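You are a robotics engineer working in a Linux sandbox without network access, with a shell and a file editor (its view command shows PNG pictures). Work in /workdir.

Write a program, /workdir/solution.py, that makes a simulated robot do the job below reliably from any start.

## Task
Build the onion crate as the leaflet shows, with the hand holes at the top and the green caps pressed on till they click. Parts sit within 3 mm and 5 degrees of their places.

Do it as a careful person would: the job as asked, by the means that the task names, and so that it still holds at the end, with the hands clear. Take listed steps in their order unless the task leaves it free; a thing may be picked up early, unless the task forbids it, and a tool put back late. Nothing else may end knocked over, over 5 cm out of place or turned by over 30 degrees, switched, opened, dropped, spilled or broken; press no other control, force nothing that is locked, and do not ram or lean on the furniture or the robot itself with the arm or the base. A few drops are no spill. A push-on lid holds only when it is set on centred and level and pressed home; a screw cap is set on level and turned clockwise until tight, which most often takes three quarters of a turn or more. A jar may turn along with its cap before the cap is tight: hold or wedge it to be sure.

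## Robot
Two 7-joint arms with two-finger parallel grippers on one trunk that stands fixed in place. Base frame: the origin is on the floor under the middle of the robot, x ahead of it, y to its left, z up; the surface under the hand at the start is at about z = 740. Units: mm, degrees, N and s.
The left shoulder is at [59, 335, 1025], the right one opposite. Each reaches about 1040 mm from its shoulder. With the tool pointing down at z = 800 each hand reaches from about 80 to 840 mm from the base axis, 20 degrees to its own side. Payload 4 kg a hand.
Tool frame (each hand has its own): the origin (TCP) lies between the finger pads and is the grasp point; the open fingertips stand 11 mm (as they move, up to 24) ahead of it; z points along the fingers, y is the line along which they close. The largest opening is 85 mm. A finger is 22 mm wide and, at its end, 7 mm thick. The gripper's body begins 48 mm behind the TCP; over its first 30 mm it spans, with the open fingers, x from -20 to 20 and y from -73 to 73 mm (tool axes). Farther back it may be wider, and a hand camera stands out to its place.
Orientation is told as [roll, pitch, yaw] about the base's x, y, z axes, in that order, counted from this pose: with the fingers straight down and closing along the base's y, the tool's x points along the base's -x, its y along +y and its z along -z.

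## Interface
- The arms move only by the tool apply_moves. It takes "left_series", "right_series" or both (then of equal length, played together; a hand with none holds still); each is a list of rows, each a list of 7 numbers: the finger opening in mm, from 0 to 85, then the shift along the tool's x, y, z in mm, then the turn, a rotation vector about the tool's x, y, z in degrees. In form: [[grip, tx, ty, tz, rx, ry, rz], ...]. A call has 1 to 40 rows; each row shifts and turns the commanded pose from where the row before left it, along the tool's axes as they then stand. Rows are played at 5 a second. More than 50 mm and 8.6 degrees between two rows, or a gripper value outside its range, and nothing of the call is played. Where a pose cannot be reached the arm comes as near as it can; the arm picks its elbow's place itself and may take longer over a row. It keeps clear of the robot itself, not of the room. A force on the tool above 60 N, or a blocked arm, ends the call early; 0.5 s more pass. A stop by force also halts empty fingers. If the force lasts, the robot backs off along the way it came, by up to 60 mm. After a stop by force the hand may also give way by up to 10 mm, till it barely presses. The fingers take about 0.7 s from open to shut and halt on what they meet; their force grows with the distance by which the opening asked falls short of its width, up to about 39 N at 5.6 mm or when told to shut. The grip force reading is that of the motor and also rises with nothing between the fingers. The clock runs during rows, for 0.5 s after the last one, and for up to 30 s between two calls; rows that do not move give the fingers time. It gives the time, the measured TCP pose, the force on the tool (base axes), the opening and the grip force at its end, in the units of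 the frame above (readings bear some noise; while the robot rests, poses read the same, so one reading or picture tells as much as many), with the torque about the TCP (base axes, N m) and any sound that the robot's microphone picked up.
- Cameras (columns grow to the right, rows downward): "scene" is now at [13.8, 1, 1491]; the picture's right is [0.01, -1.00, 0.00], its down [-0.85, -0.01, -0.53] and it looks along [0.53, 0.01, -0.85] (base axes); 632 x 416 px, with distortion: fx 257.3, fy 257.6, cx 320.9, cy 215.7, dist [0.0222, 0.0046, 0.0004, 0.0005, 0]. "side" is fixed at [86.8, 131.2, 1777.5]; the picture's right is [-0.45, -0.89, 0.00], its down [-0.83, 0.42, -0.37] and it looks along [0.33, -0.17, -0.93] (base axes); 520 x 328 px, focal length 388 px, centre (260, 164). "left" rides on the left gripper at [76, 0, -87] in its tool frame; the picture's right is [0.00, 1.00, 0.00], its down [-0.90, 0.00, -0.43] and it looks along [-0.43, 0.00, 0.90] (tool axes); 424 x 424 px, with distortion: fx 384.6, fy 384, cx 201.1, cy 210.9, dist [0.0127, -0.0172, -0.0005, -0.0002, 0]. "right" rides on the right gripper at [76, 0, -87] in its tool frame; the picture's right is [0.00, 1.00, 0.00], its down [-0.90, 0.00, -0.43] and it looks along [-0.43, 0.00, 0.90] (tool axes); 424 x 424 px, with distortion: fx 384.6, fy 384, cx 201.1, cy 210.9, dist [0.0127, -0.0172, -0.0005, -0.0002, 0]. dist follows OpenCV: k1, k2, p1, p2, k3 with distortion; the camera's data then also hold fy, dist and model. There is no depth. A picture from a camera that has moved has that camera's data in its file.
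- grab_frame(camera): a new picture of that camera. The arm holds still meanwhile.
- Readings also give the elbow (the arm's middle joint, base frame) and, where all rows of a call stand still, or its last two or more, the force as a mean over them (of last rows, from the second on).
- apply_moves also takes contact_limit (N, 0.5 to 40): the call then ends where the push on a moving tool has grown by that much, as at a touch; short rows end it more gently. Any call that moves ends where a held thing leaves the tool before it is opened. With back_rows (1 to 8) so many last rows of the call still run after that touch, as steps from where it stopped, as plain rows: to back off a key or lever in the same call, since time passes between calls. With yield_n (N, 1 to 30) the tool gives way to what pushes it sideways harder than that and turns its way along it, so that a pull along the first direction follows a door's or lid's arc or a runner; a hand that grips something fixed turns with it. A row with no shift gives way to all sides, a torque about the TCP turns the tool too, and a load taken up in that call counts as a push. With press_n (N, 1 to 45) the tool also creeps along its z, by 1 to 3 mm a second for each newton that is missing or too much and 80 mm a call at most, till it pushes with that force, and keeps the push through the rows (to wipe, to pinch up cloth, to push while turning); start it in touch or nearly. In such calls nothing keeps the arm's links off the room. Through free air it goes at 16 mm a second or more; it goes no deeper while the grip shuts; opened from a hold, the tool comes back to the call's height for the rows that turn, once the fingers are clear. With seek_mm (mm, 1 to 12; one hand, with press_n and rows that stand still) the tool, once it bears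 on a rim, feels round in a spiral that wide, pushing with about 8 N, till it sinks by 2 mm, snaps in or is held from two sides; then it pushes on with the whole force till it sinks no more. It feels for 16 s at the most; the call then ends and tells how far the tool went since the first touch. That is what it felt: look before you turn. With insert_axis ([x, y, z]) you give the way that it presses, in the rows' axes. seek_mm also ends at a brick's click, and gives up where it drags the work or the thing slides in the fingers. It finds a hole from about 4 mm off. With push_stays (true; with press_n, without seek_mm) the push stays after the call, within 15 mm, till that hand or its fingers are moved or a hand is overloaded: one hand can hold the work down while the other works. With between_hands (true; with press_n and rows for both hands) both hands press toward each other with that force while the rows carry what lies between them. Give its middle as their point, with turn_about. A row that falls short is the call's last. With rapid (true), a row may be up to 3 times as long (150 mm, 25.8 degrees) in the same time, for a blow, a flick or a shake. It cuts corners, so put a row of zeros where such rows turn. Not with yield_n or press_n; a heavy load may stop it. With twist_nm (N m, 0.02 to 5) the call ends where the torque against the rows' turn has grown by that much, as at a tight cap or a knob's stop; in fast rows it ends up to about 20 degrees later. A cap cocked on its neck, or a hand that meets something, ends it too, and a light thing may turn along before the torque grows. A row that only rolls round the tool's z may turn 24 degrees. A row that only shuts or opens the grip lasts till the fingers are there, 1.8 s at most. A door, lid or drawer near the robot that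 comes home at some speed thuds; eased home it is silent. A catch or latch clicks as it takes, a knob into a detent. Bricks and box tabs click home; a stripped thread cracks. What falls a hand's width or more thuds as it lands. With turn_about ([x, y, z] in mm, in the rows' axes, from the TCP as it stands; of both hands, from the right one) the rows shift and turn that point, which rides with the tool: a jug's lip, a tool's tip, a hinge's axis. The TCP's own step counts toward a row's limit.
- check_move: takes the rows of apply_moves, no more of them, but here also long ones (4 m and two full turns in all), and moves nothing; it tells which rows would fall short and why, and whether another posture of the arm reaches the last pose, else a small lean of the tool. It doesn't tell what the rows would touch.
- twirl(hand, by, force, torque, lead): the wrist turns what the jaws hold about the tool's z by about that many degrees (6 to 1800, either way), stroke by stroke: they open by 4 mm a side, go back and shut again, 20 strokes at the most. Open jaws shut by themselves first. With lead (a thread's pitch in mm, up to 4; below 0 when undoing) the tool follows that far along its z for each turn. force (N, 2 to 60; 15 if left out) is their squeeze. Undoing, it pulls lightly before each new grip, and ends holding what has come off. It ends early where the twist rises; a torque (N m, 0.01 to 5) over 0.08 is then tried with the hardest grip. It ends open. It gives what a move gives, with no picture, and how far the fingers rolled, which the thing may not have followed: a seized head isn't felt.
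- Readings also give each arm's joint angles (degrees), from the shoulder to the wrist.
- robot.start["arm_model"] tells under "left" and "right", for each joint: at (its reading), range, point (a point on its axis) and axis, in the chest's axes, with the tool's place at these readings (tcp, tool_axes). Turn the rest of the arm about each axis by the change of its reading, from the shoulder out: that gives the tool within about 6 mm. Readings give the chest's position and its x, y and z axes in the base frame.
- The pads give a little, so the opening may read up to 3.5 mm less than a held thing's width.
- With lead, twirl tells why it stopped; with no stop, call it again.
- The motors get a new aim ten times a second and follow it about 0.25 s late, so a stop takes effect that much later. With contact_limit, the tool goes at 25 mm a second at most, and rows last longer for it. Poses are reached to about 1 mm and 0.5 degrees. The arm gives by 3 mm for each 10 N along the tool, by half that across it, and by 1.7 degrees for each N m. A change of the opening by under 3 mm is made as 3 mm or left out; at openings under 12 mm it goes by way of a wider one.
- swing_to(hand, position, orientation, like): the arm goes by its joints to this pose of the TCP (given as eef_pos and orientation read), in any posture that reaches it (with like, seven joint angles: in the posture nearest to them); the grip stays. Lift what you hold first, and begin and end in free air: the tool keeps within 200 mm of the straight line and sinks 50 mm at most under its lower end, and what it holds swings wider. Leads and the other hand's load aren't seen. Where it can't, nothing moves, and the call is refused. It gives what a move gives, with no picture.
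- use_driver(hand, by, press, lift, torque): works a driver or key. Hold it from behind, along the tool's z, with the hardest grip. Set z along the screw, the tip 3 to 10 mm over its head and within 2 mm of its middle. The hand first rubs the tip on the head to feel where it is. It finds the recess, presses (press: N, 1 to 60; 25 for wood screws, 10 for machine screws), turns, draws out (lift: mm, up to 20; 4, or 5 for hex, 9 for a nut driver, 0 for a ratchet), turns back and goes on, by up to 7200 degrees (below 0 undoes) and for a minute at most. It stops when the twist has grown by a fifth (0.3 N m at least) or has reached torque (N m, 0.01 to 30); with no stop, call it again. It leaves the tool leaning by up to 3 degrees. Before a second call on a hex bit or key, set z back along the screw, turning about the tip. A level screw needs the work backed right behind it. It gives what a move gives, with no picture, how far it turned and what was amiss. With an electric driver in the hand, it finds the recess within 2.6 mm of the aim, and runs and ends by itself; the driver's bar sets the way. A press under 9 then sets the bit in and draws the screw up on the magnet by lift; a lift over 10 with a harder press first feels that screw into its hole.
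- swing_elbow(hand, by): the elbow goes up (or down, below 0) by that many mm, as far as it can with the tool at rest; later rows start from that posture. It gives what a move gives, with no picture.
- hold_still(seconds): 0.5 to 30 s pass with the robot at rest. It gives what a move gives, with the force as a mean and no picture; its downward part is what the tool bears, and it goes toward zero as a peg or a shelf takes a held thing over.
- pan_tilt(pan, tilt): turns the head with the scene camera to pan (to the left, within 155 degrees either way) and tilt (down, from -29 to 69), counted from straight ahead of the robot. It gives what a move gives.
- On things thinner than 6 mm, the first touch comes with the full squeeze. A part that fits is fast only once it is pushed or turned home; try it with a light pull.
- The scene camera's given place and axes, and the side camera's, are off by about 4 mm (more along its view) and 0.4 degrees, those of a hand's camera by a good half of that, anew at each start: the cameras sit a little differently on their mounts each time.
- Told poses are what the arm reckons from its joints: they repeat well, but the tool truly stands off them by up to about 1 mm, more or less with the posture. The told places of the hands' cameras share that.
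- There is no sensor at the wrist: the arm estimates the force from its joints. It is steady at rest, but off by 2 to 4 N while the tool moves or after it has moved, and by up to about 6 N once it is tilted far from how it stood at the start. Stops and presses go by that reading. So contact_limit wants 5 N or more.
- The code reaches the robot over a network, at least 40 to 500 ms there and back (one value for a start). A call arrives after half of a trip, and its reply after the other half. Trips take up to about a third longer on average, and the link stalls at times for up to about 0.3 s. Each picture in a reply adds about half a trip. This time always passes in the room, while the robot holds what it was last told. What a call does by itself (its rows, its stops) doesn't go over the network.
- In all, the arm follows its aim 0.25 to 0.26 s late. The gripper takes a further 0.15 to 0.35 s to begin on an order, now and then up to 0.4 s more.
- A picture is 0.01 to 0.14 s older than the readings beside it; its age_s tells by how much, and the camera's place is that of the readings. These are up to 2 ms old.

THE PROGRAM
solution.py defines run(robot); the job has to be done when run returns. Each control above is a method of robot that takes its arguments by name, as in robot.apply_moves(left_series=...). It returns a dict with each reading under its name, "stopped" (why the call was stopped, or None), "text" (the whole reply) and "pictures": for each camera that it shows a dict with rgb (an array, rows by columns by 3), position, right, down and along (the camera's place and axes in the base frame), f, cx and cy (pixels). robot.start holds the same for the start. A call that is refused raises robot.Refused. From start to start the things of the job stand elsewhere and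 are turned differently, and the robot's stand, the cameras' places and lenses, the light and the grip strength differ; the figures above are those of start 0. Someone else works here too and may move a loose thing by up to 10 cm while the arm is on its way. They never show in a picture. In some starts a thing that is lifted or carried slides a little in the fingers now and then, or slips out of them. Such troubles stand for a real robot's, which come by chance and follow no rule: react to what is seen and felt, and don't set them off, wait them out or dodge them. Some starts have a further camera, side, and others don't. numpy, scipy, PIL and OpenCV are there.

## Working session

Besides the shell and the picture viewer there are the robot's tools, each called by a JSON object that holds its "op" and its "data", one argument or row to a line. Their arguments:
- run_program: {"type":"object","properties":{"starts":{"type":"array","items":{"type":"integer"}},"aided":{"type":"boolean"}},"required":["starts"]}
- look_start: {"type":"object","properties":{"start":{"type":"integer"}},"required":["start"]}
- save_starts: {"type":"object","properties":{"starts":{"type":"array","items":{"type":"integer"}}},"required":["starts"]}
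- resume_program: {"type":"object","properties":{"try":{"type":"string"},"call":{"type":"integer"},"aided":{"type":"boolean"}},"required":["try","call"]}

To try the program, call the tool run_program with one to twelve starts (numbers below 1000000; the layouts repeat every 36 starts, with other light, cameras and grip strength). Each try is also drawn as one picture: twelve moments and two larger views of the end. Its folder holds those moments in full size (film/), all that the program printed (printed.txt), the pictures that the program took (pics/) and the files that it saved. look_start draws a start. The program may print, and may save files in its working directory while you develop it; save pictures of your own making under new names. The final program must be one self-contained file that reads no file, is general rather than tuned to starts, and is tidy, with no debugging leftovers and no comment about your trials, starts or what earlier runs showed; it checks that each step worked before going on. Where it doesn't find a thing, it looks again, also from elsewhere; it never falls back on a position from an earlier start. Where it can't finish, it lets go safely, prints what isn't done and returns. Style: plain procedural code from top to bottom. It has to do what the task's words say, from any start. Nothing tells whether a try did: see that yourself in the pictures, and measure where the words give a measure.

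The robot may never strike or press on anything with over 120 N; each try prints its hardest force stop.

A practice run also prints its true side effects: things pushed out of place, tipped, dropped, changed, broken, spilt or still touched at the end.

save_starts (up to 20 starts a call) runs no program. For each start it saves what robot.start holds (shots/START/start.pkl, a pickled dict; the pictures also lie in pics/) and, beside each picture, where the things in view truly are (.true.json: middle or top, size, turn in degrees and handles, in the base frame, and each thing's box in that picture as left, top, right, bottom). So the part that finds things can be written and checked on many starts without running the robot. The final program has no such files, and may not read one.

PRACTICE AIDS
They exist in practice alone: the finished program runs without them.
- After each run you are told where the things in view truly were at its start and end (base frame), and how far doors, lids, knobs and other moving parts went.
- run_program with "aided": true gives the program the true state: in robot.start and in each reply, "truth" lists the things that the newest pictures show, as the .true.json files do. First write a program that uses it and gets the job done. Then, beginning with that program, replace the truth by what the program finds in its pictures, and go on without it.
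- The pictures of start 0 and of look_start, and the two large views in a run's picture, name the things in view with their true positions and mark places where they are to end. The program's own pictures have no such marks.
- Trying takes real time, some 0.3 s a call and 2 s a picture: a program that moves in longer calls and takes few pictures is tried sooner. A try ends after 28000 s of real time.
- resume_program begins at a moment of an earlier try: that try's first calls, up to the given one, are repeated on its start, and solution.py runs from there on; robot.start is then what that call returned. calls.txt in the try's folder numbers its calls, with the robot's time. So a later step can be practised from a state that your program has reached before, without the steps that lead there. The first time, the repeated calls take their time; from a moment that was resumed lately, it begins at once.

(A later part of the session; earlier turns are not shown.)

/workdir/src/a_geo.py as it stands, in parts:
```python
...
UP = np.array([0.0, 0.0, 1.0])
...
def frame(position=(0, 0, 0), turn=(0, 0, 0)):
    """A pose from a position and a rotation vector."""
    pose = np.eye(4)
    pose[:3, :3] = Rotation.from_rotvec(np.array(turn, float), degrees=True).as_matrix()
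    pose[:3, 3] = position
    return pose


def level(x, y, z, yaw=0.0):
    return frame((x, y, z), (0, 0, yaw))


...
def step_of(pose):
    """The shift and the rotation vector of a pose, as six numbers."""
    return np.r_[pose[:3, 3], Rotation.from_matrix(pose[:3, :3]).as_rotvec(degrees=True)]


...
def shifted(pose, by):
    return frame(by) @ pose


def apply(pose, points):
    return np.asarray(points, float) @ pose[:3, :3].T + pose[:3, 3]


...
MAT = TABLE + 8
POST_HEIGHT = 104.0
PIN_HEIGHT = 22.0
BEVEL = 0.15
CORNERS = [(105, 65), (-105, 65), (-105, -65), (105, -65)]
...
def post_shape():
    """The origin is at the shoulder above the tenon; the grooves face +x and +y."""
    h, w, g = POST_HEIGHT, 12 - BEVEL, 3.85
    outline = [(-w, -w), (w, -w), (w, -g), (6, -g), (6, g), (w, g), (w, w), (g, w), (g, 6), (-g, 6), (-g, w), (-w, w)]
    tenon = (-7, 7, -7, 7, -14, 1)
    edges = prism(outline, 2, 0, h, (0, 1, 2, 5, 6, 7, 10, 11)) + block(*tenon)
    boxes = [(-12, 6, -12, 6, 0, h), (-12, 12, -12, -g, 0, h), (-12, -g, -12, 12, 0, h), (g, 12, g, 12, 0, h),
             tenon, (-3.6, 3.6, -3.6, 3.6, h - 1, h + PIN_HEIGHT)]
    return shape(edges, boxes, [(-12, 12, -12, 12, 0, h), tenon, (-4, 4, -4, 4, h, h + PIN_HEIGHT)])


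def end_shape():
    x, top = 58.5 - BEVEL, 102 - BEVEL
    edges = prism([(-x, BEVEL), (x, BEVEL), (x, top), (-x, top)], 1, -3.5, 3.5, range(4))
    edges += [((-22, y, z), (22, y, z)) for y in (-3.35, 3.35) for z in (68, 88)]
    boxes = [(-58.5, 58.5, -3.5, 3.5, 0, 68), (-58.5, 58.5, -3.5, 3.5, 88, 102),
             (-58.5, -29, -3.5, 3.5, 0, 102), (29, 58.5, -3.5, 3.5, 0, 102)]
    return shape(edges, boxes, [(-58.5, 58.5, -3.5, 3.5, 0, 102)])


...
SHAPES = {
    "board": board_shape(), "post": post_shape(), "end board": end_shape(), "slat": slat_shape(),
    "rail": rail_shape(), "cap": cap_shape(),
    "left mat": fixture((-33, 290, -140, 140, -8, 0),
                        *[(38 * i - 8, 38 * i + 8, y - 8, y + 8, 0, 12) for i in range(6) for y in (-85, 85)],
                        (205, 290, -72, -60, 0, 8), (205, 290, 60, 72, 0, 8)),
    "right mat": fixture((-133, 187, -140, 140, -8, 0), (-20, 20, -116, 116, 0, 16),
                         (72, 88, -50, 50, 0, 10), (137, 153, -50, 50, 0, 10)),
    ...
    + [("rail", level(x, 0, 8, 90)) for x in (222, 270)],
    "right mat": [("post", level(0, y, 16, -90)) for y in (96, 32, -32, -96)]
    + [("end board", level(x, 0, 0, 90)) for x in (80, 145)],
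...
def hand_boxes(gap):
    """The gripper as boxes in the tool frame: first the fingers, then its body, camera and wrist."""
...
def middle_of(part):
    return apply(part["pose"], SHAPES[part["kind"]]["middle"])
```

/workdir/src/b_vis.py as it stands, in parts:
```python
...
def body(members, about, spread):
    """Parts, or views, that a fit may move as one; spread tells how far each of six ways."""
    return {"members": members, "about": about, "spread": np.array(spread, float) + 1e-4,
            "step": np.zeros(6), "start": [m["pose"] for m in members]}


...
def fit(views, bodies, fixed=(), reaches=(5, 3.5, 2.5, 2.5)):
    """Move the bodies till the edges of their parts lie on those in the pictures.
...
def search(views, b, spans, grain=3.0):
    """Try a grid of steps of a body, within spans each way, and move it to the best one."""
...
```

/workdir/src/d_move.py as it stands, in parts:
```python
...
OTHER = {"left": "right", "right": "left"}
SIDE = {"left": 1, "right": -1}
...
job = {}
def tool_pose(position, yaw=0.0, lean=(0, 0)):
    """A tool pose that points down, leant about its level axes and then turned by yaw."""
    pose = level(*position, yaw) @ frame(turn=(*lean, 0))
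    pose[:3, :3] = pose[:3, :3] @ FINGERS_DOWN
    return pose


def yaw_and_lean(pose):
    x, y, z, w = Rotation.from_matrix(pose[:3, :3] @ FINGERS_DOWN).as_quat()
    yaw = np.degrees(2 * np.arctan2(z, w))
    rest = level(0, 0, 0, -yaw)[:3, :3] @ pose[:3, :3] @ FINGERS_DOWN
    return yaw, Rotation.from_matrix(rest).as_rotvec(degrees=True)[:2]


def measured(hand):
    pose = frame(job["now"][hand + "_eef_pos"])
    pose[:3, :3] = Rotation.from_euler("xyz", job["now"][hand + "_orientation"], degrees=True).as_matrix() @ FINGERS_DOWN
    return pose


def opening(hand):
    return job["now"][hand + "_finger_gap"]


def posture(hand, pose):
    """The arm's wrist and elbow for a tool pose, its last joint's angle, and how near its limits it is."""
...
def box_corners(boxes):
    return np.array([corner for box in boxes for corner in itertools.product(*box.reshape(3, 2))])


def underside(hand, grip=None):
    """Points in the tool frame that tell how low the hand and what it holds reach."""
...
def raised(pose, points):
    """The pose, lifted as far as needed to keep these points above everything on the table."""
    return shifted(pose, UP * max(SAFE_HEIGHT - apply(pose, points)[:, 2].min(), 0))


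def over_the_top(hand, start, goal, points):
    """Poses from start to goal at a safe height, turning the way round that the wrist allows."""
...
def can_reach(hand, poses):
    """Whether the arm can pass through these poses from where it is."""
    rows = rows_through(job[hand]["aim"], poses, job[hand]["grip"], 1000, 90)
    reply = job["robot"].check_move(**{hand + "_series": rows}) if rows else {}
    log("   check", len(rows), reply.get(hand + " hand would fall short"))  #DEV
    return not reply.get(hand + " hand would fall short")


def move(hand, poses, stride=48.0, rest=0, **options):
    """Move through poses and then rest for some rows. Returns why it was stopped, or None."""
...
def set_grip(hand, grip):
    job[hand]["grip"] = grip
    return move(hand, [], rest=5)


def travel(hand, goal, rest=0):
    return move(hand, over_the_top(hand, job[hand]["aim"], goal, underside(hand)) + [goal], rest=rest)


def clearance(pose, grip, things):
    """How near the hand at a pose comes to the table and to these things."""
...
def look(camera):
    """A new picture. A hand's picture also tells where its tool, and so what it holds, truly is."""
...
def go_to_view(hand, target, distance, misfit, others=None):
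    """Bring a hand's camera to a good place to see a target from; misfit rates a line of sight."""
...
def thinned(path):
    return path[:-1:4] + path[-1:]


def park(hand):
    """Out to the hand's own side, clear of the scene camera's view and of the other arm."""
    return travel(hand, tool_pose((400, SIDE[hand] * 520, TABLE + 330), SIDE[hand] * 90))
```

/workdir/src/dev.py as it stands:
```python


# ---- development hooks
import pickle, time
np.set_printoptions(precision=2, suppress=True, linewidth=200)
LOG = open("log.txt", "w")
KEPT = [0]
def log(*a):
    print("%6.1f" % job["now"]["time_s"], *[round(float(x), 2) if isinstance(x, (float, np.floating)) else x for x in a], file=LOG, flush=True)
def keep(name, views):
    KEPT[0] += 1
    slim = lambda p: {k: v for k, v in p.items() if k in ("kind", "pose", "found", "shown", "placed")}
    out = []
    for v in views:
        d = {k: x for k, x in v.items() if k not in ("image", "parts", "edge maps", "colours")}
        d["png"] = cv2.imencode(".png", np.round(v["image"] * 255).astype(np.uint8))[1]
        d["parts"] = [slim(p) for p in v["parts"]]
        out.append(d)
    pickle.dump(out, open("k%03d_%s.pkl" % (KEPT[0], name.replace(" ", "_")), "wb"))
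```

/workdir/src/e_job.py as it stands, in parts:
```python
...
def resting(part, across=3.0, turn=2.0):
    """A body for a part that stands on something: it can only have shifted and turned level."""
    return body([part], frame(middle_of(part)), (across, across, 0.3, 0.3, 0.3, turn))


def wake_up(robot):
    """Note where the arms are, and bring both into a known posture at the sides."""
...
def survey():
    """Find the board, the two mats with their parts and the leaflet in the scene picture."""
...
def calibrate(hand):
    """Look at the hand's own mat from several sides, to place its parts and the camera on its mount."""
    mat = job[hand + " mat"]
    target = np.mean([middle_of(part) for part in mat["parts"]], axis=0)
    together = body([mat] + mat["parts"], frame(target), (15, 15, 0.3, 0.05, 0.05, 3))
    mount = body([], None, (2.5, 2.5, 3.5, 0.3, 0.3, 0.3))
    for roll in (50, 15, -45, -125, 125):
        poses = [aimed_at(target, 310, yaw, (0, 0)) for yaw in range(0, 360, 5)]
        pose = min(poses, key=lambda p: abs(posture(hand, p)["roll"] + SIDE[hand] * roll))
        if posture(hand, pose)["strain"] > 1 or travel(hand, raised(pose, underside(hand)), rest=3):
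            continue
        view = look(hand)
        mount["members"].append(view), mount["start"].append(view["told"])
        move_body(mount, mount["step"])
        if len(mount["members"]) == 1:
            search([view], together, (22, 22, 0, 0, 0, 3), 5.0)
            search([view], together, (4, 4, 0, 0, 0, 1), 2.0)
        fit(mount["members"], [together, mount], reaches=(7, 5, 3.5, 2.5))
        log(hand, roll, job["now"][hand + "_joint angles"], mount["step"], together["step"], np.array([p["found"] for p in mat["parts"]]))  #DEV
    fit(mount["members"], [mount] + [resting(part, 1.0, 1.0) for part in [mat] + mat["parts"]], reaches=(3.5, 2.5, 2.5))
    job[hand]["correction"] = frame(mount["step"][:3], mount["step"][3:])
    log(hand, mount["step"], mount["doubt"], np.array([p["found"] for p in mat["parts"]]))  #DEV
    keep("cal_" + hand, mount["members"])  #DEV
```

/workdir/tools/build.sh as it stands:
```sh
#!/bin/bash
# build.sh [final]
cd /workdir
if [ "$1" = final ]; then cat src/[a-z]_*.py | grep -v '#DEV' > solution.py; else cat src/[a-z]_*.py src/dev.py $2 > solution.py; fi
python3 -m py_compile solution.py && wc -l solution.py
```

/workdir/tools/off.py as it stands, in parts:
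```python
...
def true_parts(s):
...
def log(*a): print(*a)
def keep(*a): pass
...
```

View /workdir/view/a.png

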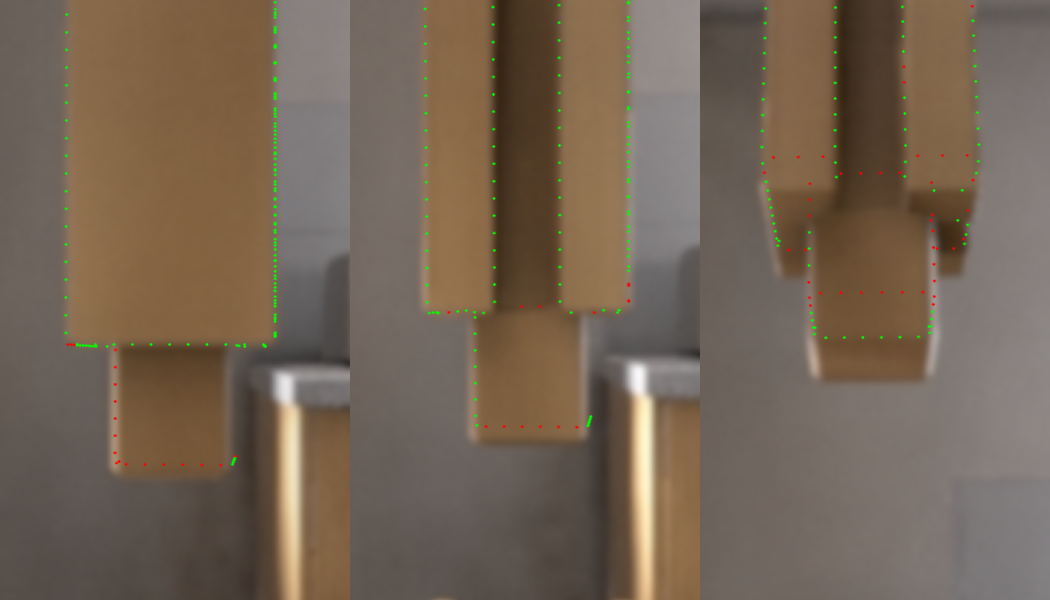

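```bash
cd /workdir; python3 - <<'E'
s=open('src/a_geo.py').read()
s=s.replace('''POST_HEIGHT = 104.0
PIN_HEIGHT = 22.0''','''TENON = 15.7
POST_HEIGHT = 103.0
PIN_HEIGHT = 21.3''').replace('tenon = (-7, 7, -7, 7, -14, 1)','tenon = (-7, 7, -7, 7, -TENON, 1)')
s=s.replace('for z in (68, 88)]','for z in (66, 86)]').replace('-3.5, 3.5, 0, 68), (-58.5, 58.5, -3.5, 3.5, 88, 102)','-3.5, 3.5, 0, 66), (-58.5, 58.5, -3.5, 3.5, 86, 102)')
s=s.replace('level(0, y, 16, -90)','level(0, y, 2 + TENON, -90)').replace('(-133, 187, -140','(-130, 190, -140').replace('(-20, 20, -116, 116, 0, 16)','(-20, 20, -116, 116, 0, 17)').replace('(-33, 290,','(-31, 290,')
open('src/a_geo.py','w').write(s)
s=open('src/e_job.py').read()
s=s.replace('''    together = body([mat] + mat["parts"], frame(target), (15, 15, 0.3, 0.05, 0.05, 3))
''','''    together = body([mat] + mat["parts"], frame(target), (15, 15, 0, 0, 0, 3))
''').replace('''[mount] + [resting(part, 1.0, 1.0) for part in [mat] + mat["parts"]]''','''[mount] + [resting(part, 1.0, 1.0) for part in mat["parts"]]''')
s=s.replace('(across, across, 0.3, 0.3, 0.3, turn)','(across, across, 0.02, 0.15, 0.15, turn)')
open('src/e_job.py','w').write(s)
E
cat > src/f_build.py <<'E'
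# ---------------------------------------------------------------- taking a part

# For each kind: the hand, the part's width in the fingers, the opening to go round it, where the TCP
# may lie on it (along, height), the turns of the grasp, and its height over its seat when it enters.
HANDLING = {
    "post": {"hand": "right", "width": 24, "open": 44, "alongs": (0,), "height": 95, "yaws": (0, 90, 180, 270)},
    "end board": {"hand": "right", "width": 7, "open": 28, "alongs": (0, -12, 12), "height": 98, "yaws": (0, 180)},
    "slat": {"hand": "left", "width": 7, "open": 24, "alongs": (0, -15, 15, -30, 30), "height": 32, "yaws": (0, 180)},
    "rail": {"hand": "left", "width": 26, "open": 40, "alongs": (0, -20, 20), "height": 19, "yaws": (0, 180)},
    "cap": {"hand": "right", "width": 24, "open": 42, "alongs": (0,), "height": 26, "yaws": range(0, 360, 30)},
}


def leaflet_steps():
    """The parts in the leaflet's order: each one's kind, its possible seats on the board, and how
    far above the seat it enters."""
    steps = [[("post", [level(x, y, 0, 180 + 90 * k)], TENON) for k, (x, y) in enumerate(CORNERS)],
             [("end board", [level(x, 0, 0, yaw) for yaw in (90, 270)], POST_HEIGHT) for x in (105, -105)]]
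    for z in (0, 34, 68):
        steps.append([("slat", [level(0, y, z, yaw) for yaw in (0, 180)], POST_HEIGHT - z) for y in (65, -65)])
    steps.append([("rail", [level(0, y, POST_HEIGHT, yaw) for yaw in (0, 180)], PIN_HEIGHT) for y in (65, -65)])
    steps.append([("cap", [level(x, y, POST_HEIGHT + 10, yaw) for yaw in range(0, 360, 30)], PIN_HEIGHT - 10)
                  for x, y in CORNERS])
    return steps


def others_than(part):
    return [thing for thing in job["things"] if thing is not part]


def ways_to_carry(hand, parts, seats):
    """Grasps and seats that the hand can reach without touching anything, the easiest first."""
    kind = parts[0]["kind"]
    how = HANDLING[kind]
    choices = []
    for yaw, lean, along in itertools.product(how["yaws"], range(-50, 51, 10), how["alongs"]):
        grasp = tool_pose((along, 0, how["height"]), yaw, (0, lean))
        points = np.vstack([box_corners(hand_boxes(how["open"])), apply(inv(grasp), box_corners(SHAPES[kind]["bounds"]))])

        def strain(pose):
            return max(posture(hand, tool)["strain"] for tool in (pose @ grasp, raised(pose @ grasp, points)))

        picks = [(strain(part["pose"]), part) for part in parts]
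        puts = [(strain(job["board"]["pose"] @ seat), seat) for seat in seats]
        for (a, part), (b, seat) in itertools.product(picks, puts):
            if max(a, b) < 1:
                cost = (lean / 30) ** 2 + (along / 45) ** 2 + 2 * (a * a + b * b)
                choices.append({"cost": cost, "part": part, "grasp": grasp, "seat": seat, "points": points})
    ways = []
    for way in sorted(choices, key=lambda way: way["cost"]):
        if len(ways) >= 6 and way["cost"] > sorted(w["cost"] for w in ways)[5]:
            break
        room = min(clearance(pose @ way["grasp"], how["open"], others_than(way["part"]))
                   for pose in (way["part"]["pose"], job["board"]["pose"] @ way["seat"]))
        if room > 1.5:
            way["cost"] += max(1 - room / 6, 0)
            way["room"] = room  #DEV
            ways.append(way)
    return sorted(ways, key=lambda way: way["cost"])


def choose_way(hand, parts, seats):
    for way in ways_to_carry(hand, parts, seats)[:8]:
        pick, put = way["part"]["pose"] @ way["grasp"], job["board"]["pose"] @ way["seat"] @ way["grasp"]
        path = thinned(over_the_top(hand, job[hand]["aim"], pick, underside(hand))) + [pick]
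        path += thinned(over_the_top(hand, pick, put, way["points"])) + [put]
        log("way", way["part"]["kind"], way["cost"], "room", way["room"], "grasp", way["grasp"][:3, 3], yaw_and_lean(way["grasp"]), "rolls", posture(hand, pick)["roll"], posture(hand, put)["roll"])  #DEV
        if can_reach(hand, path):
            return way
    return None


def steer(hand, tool, wanted):
    """The pose to ask for, so that the tool, now truly at one pose, comes to the wanted one."""
    return wanted @ inv(tool) @ job[hand]["aim"]


def take(hand, way):
    """Go to a part, look at it closely, grip it and lift it."""
    part, grasp = way["part"], way["grasp"]
    how = HANDLING[part["kind"]]
    job[hand]["grip"] = how["open"] + 20
    travel(hand, raised(shifted(part["pose"] @ grasp, UP * 50), underside(hand)))
    job[hand]["grip"] = how["open"]
    move(hand, [shifted(part["pose"] @ grasp, UP * 50)], rest=4)
    view = look(hand)
    lying = resting(part)
    fit([view], [lying], reaches=(8, 5, 3.5, 2.5))
    log("take", part["kind"], lying["step"], lying["doubt"], part["found"], part["shown"], "lag", step_of(inv(job[hand]["aim"]) @ view["tool"]))  #DEV
    keep("take_" + part["kind"], [view])  #DEV
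    stopped = move(hand, [steer(hand, view["tool"], part["pose"] @ grasp)], contact_limit=10)
    set_grip(hand, 0)
    log("gripped", stopped, opening(hand), job["now"][hand + "_ft_force"])  #DEV
    job[hand].update({"holds": part, "in hand": inv(grasp)})
    stopped = move(hand, [shifted(job[hand]["aim"], UP * 30)], stride=12)
    return stopped is None and abs(opening(hand) - how["width"]) < 3


# ---------------------------------------------------------------- putting it in

def crate_body(across=3.0, turn=1.0):
    members = [job["board"]] + [thing for thing in job["things"] if thing.get("placed")]
    return body(members, job["board"]["pose"], (across, across, 0.2, 0.05, 0.05, turn))


def watch(hand, way, entry):
    """Bring the idle hand's camera to where it sees the part go in, across the crate's corner."""
    board, seat = job["board"]["pose"], job["board"]["pose"] @ way["seat"]
    kind = way["part"]["kind"]
    target = apply(seat, SHAPES[kind]["middle"]) + UP * entry * 0.5
    put = seat @ way["grasp"]
    pick = way["part"]["pose"] @ way["grasp"]

    def misfit(sight):
        x, y, z = sight @ board[:3, :3]
        across = np.degrees(np.arctan2(abs(y), abs(x)))
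        wanted = {"end board": 30, "slat": 60, "rail": 60}.get(kind, 45)
        return ((across - wanted) / 30) ** 2 + ((np.degrees(np.arcsin(-z)) - 28) / 20) ** 2

    others = [put] + thinned(over_the_top(OTHER[hand], pick, put, way["points"]))
    return go_to_view(hand, target, 330, misfit, others + [job[OTHER[hand]]["aim"]])


def measure_held(hand, slack):
    """Find the crate and the held part in both hands' pictures. Returns the tool's true pose."""
    part = job[hand]["holds"]
    views = [look(hand), look(OTHER[hand])]
    tool = views[0]["tool"]
    part["pose"] = tool @ job[hand]["in hand"]
    held = body([part], tool, (2 * slack, 0.7, 2 * slack, 0.5, 2 * slack, 0.5))
    crate, watcher = crate_body(), body(views[1:], None, (0.7, 0.7, 0.7, 0.1, 0.1, 0.1))
    fit(views, [crate, held, watcher], reaches=(7, 5, 3.5, 2.5, 2.5))
    job[hand]["in hand"] = inv(tool) @ part["pose"]
    log("held", held["step"], "doubt", held["doubt"], part["found"], part["shown"], "crate", crate["step"], job["board"]["found"], "watcher", watcher["step"])  #DEV
    keep("held_" + part["kind"], views)  #DEV
    return tool


def misplacement(part, pose):
    """How far the part's farthest corner stands sideways from where it would be at that pose."""
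    corners = box_corners(SHAPES[part["kind"]]["bounds"])
    return norm((apply(part["pose"], corners) - apply(pose, corners))[:, :2], axis=1).max()


def put_in(hand, way, entry):
    part, seat = way["part"], way["seat"]
    travel(hand, raised(job["board"]["pose"] @ seat @ way["grasp"], underside(hand)), rest=2)
    tool = measure_held(hand, 1.5)
    for attempt in range(4):
        wanted = shifted(job["board"]["pose"] @ seat, UP * (entry + 4))
        aim = steer(hand, tool, wanted @ inv(job[hand]["in hand"]))
        move(hand, [shifted(aim, UP * 8), aim], stride=20, rest=2)
        tool = measure_held(hand, 0.5)
        wanted = shifted(job["board"]["pose"] @ seat, UP * (entry + 4))
        log("off", step_of(inv(wanted) @ part["pose"]), misplacement(part, wanted))  #DEV
        if misplacement(part, wanted) < 0.6:
            break
    depth = part["pose"][2, 3] - (job["board"]["pose"] @ seat)[2, 3]
    before = measured(hand)
    stopped = move(hand, [shifted(job[hand]["aim"], -UP * (depth + 4))], stride=5, rest=1, contact_limit=8)
    short = depth - (before[2, 3] - measured(hand)[2, 3])
    log("down", stopped, "short", short, "moved", measured(hand)[:3, 3] - before[:3, 3], job["now"][hand + "_ft_force"], job["now"]["text"][-150:] if "sound" in job["now"]["text"] else "", [k for k in job["now"] if not k.startswith(("left", "right"))])  #DEV
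    stopped = move(hand, [], rest=8, press_n=20, insert_axis=[float(v) for v in -job[hand]["aim"][2, :3]])
    short = depth - (before[2, 3] - measured(hand)[2, 3])
    log("press", stopped, "short", short, "moved", measured(hand)[:3, 3] - before[:3, 3], job["now"][hand + "_ft_force"], {k: v for k, v in job["now"].items() if not k.startswith(("left", "right", "chest", "text"))})  #DEV
    set_grip(hand, HANDLING[part["kind"]]["open"])
    job[hand]["holds"] = None
    move(hand, [raised(job[hand]["aim"], underside(hand))], rest=2)
    views = [look(hand), look(OTHER[hand])]
    part["pose"] = job["board"]["pose"] @ seat
    own = body([part], part["pose"], (1, 1, 2, 1, 1, 1))
    fit(views, [crate_body(), own, body(views[1:], None, (0.7, 0.7, 0.7, 0.1, 0.1, 0.1))], reaches=(7, 5, 3.5, 2.5, 2.5))
    part["placed"] = True
    log("placed", step_of(inv(job["board"]["pose"] @ seat) @ part["pose"]), own["doubt"], part["found"])  #DEV
    keep("placed_" + part["kind"], views)  #DEV
    return short < 3


def find_board():
    """Place the board exactly, from the left hand's camera."""
    board = job["board"]
    go_to_view("left", middle_of(board), 360, lambda sight: (1 + sight[2]) * 6)
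    view = look("left")
    crate = crate_body(15, 3)
    search([view], crate, (24, 24, 0, 0, 0, 4), 5.0)
    fit([view], [crate], reaches=(7, 5, 3.5, 2.5))
    log("board", crate["step"], board["found"], step_of(board["pose"]))  #DEV


E
cat > src/z_run.py <<'E'
def run(robot):
    wake_up(robot)
    survey()
    for hand in ("right", "left"):
        calibrate(hand)
        if hand == "right":
            park(hand)
    find_board()
    for step in leaflet_steps()[:-1]:
        for kind, seats, entry in step:
            hand = HANDLING[kind]["hand"]
            parts = [p for p in job["things"] if p["kind"] == kind and not p.get("placed")]
            way = choose_way(hand, parts, seats)
            if not watch(OTHER[hand], way, entry):
                park(OTHER[hand])
                watch(OTHER[hand], way, entry)
            if not (take(hand, way) and put_in(hand, way, entry)):
                print("failed", kind)
                return
E
cat > tools/plan.py <<'E'
exec(open('/workdir/tools/off.py').read())
import time
def setup(s):
    P=true_parts(s); job.clear(); job.update(things=P,board=P[0]); 
    for h in OTHER: job[h]={'shoulder':np.array([59,335*SIDE[h],1025.]),'holds':None}
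    return P
if __name__=='__main__':
  for s in [int(a) for a in sys.argv[1:]] or range(36):
    P=setup(s); o=''; t=time.time()
    for step in leaflet_steps()[:-1]:
        for kind,seats,entry in step:
            hand=HANDLING[kind]['hand']; parts=[p for p in P if p['kind']==kind and not p.get('placed')]
            W=ways_to_carry(hand,parts,seats)
            if W: w=W[0]; o+=' %3.0f/%.1f'%(yaw_and_lean(w['grasp'])[1][1],w['cost'])
            else: w={'part':parts[0],'seat':seats[0]}; o+='  XXXXXX'
            w['part'].update(pose=P[0]['pose']@w['seat'],placed=True)
        o+=' |'
    print('%2d'%s,P[0]['pose'][:2,3].astype(int),o,'%.0fs'%(time.time()-t),flush=True)
E
tools/build.sh; python3 tools/plan.py
```

```text
< truncated: earlier output is in /tmp/bash_jobs.1000/32e303168b8a/stdout >
|  XXXXXX   0/0.0 | 18s
 1 [479  42]    0/0.0  20/0.4   0/0.0   0/0.0 |   0/0.0 -10/0.1 |   0/0.8   0/1.0 | -10/0.9 -10/1.1 | -10/0.4  XXXXXX |  XXXXXX   0/0.0 | 18s
 2 [585 -20]  -10/0.1  20/0.9  10/0.1   0/0.0 |   0/0.0 -10/0.2 |   0/2.1   0/0.8 |   0/2.1   0/0.8 | -10/0.4  XXXXXX |  XXXXXX   0/0.0 | 19s
 3 [545  76]  -10/0.1  30/1.3  10/0.2   0/0.0 |   0/0.0 -20/0.5 |   0/0.8   0/0.8 |   0/0.8   0/1.1 | -10/0.3  XXXXXX |  XXXXXX   0/0.0 | 23s
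 4 [524  17]    0/0.0  20/0.5   0/0.0   0/0.0 |   0/0.0 -10/0.1 |   0/0.8   0/1.0 |   0/1.2   0/1.7 | -10/0.4  XXXXXX |  XXXXXX   0/0.0 | 17s
 5 [524  79]  -10/0.1  30/1.0  10/0.1   0/0.0 |   0/0.0 -20/0.4 |   0/0.8   0/1.0 |   0/1.2   0/1.7 | -20/0.7  XXXXXX |  XXXXXX   0/0.0 | 23s
 6 [631 142]  -10/0.1  XXXXXX  50/4.1  20/0.8 | -10/0.2  XXXXXX |   0/0.8  10/0.1 |   0/0.7   0/0.7 |   0/0.7  XXXXXX |  XXXXXX   0/0.7 | 14s
 7 [532 -19]    0/0.0  20/0.4   0/0.0   0/0.0 |   0/0.0   0/0.1 |   0/0.8   0/0.8 |   0/0.8   0/1.1 | -10/0.1  XXXXXX |  XXXXXX   0/0.0 | 16s
 8 [518  54]    0/0.0 -20/1.6  20/0.6   0/0.0 |   0/0.0 -30/1.8 |   0/0.8   0/0.8 |   0/0.8   0/1.1 | -10/0.3  XXXXXX |  XXXXXX   0/0.0 | 20s
 9 [503 133]  -10/0.1  40/1.8  20/0.4   0/0.0 |   0/0.0 -20/0.9 |   0/0.8   0/0.9 |   0/1.1   0/1.6 | -20/0.8  XXXXXX |  XXXXXX   0/0.0 | 23s
10 [677 -16]   20/2.6  40/1.8  20/0.7   0/0.0 |  10/0.1 -20/1.0 |  XXXXXX   0/0.9 |  XXXXXX   0/0.9 |  XXXXXX  XXXXXX |  XXXXXX   0/0.9 | 15s
11 [635 130]  -20/2.1  50/4.7  40/1.8 -10/0.1 | -10/0.2  40/3.2 |  10/1.1   0/0.8 | -10/1.1   0/0.7 | -10/0.3  XXXXXX |  XXXXXX   0/1.1 | 22s
12 [481  67]   20/0.6   0/0.0   0/0.0   0/0.1 | -10/0.2   0/0.0 |   0/0.8   0/1.0 |   0/1.2   0/1.7 | -20/0.8  XXXXXX |  XXXXXX   0/0.0 | 19s
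13 [648  82]   20/3.0  40/1.9  20/1.0  10/0.1 |  10/0.3 -30/1.1 |  20/1.3   0/0.8 | -10/1.1   0/0.0 |   0/2.2  XXXXXX |  XXXXXX   0/0.8 | 19s
14 [529 -11]   20/0.4   0/0.0   0/0.0 -10/0.1 | -10/0.4   0/0.0 |   0/0.8   0/0.8 |   0/0.8   0/1.1 | -10/0.2  XXXXXX |  XXXXXX   0/0.0 | 18s
15 [535 -20]    0/0.0  20/0.4   0/0.0   0/0.0 |   0/0.0 -10/0.1 |   0/0.8   0/0.8 |   0/0.8   0/1.1 | -10/0.1  XXXXXX |  XXXXXX   0/0.0 | 19s
16 [622 -77]  -10/0.3  20/0.9  10/0.1   0/0.0 |   0/0.0 -10/0.2 |  XXXXXX   0/0.8 |  30/2.7   0/0.7 |  20/3.5  XXXXXX |  XXXXXX   0/0.0 | 16s
17 [493 133]  -10/0.1  40/1.8  20/0.4   0/0.0 |   0/0.0 -20/0.9 |   0/0.8   0/0.9 |   0/1.1   0/1.6 | -20/0.8  XXXXXX |  XXXXXX   0/0.0 | 24s
18 [549  35]  -10/0.1  30/1.0  10/0.1   0/0.0 |   0/0.0 -10/0.3 |   0/0.8   0/0.8 |   0/0.8   0/1.1 | -10/0.2  XXXXXX |  XXXXXX   0/0.0 | 22s
19 [469 -18]    0/0.0  10/0.1   0/0.0   0/0.0 |   0/0.0   0/0.0 |   0/1.1   0/1.4 |   0/1.8   0/2.3 | -20/0.6  XXXXXX |  XXXXXX   0/0.0 | 22s
20 [591  -6]  -10/0.2  30/1.0  10/0.1   0/0.0 |   0/0.0 -20/0.4 |  20/1.6   0/0.8 |  10/0.3   0/0.8 | -10/0.3  XXXXXX |  XXXXXX   0/0.0 | 18s
21 [488 107]    0/0.0  10/0.1  30/1.3  10/0.1 |   0/0.0 -10/0.4 |   0/0.8   0/1.0 |   0/1.2   0/1.7 | -20/0.8  XXXXXX |  XXXXXX   0/0.0 | 22s
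22 [589  -4]  -20/0.5  30/1.0  10/0.1   0/0.0 |   0/0.0 -10/0.3 |   0/1.6   0/0.8 | -10/0.9   0/0.0 | -10/0.2  XXXXXX |  XXXXXX   0/0.0 | 18s
23 [498 -70]    0/0.0   0/0.1   0/0.0   0/0.0 |   0/0.0   0/0.0 |   0/0.8   0/0.9 |   0/1.1   0/1.4 | -10/0.2  XXXXXX |  XXXXXX   0/0.0 | 15s
24 [590  84]  -10/0.5  40/2.2  20/0.5   0/0.0 |   0/0.0 -30/1.1 |   0/0.8   0/0.8 |   0/0.7   0/0.8 | -10/0.1  XXXXXX |  XXXXXX   0/0.0 | 20s
25 [489  29]    0/0.0  20/0.4   0/0.0   0/0.0 |   0/0.0   0/0.1 |   0/0.8   0/1.0 |   0/1.2   0/1.7 | -10/0.4  XXXXXX |  XXXXXX   0/0.0 | 22s
26 [582  34]  -10/0.3  30/1.1  10/0.2   0/0.0 |   0/0.0 -20/0.5 |   0/0.9   0/0.8 |   0/0.9   0/0.8 | -10/0.1  XXXXXX |  XXXXXX   0/0.0 | 21s
27 [490  28]    0/0.0  20/0.4   0/0.0   0/0.0 |   0/0.0 -10/0.1 |   0/0.8   0/1.0 |   0/1.2   0/1.7 | -10/0.4  XXXXXX |  XXXXXX   0/0.0 | 23s
28 [624  35]  -10/1.4  40/1.8 -20/0.4   0/0.0 |   0/0.1 -30/1.2 |   0/2.6  10/0.1 |   0/2.6   0/0.7 |   0/2.6  XXXXXX |  XXXXXX   0/0.6 | 23s
Still running in the background as job /tmp/bash_jobs.1000/32e303168b8a (pid 2171).
```

{"op": "run_program", "data": {
  "starts": [0]
}}

```text
start 0: the program crashed; ended at 308 s after 175 calls; force stops 0; side effects: none; picture: runs/010_start0/film.png
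truly, at the start (base frame, mm): bottom board middle [535.0, 30.0, 749.0], turned -90.0 degrees; slat middle [360.0, 320.0, 765.0], turned -90.0 degrees; slat middle [398.0, 320.0, 765.0], turned -90.0 degrees; slat middle [436.0, 320.0, 765.0], turned -90.0 degrees; slat middle [474.0, 320.0, 765.0], turned -90.0 degrees; slat middle [512.0, 320.0, 765.0], turned -90.0 degrees; slat middle [550.0, 320.0, 765.0], turned -90.0 degrees; top rail middle [582.0, 320.0, 761.0], turned -90.0 degrees; top rail middle [630.0, 320.0, 761.0], turned -90.0 degrees; corner post middle [446.0, -158.0, 820.0], turned -91.0 degrees; corner post middle [445.0, -222.0, 820.0], turned -91.0 degrees; corner post middle [443.0, -286.0, 820.0], turned -91.0 degrees; corner post middle [442.0, -350.0, 820.0], turned -91.0 degrees; end board middle [524.0, -256.0, 799.0], turned -91.0 degrees; end board middle [589.0, -257.0, 799.0], turned -91.0 degrees; ball cap middle [380.0, -130.0, 759.0], turned -152.0 degrees
truly, at the end (base frame, mm): bottom board middle [535.0, 30.0, 749.0], turned -90.0 degrees; slat middle [360.0, 320.0, 765.0], turned -90.0 degrees; slat middle [398.0, 320.0, 765.0], turned -90.0 degrees; slat middle [436.0, 320.0, 765.0], turned -90.0 degrees; slat middle [474.0, 320.0, 765.0], turned -90.0 degrees; slat middle [512.0, 320.0, 765.0], turned -90.0 degrees; slat middle [550.0, 320.0, 765.0], turned -90.0 degrees; top rail middle [582.0, 320.0, 761.0], turned -90.0 degrees; top rail middle [630.0, 320.0, 761.0], turned -90.0 degrees; corner post middle [600.0, -75.0, 812.0], turned 90.0 degrees; corner post middle [600.0, 135.0, 812.0], turned -180.0 degrees; corner post middle [470.0, 136.0, 812.0], turned -90.0 degrees; corner post middle [470.0, -75.0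, 812.0], turned 0.0 degrees; end board middle [535.0, -75.0, 809.0], turned 0.0 degrees; end board middle [589.0, -257.0, 799.0], turned -91.0 degrees; ball cap middle [380.0, -130.0, 759.0], turned -152.0 degrees
Traceback (most recent call last):
  File "solution.py", line 1042, in run
    if not watch(OTHER[hand], way, entry):
           ~~~~~^^^^^^^^^^^^^^^^^^^^^^^^^
  File "solution.py", line 947, in watch
    board, seat = job["board"]["pose"], job["board"]["pose"] @ way["seat"]
                                                               ~~~^^^^^^^^
TypeError: 'NoneType' object is not subscriptable
```

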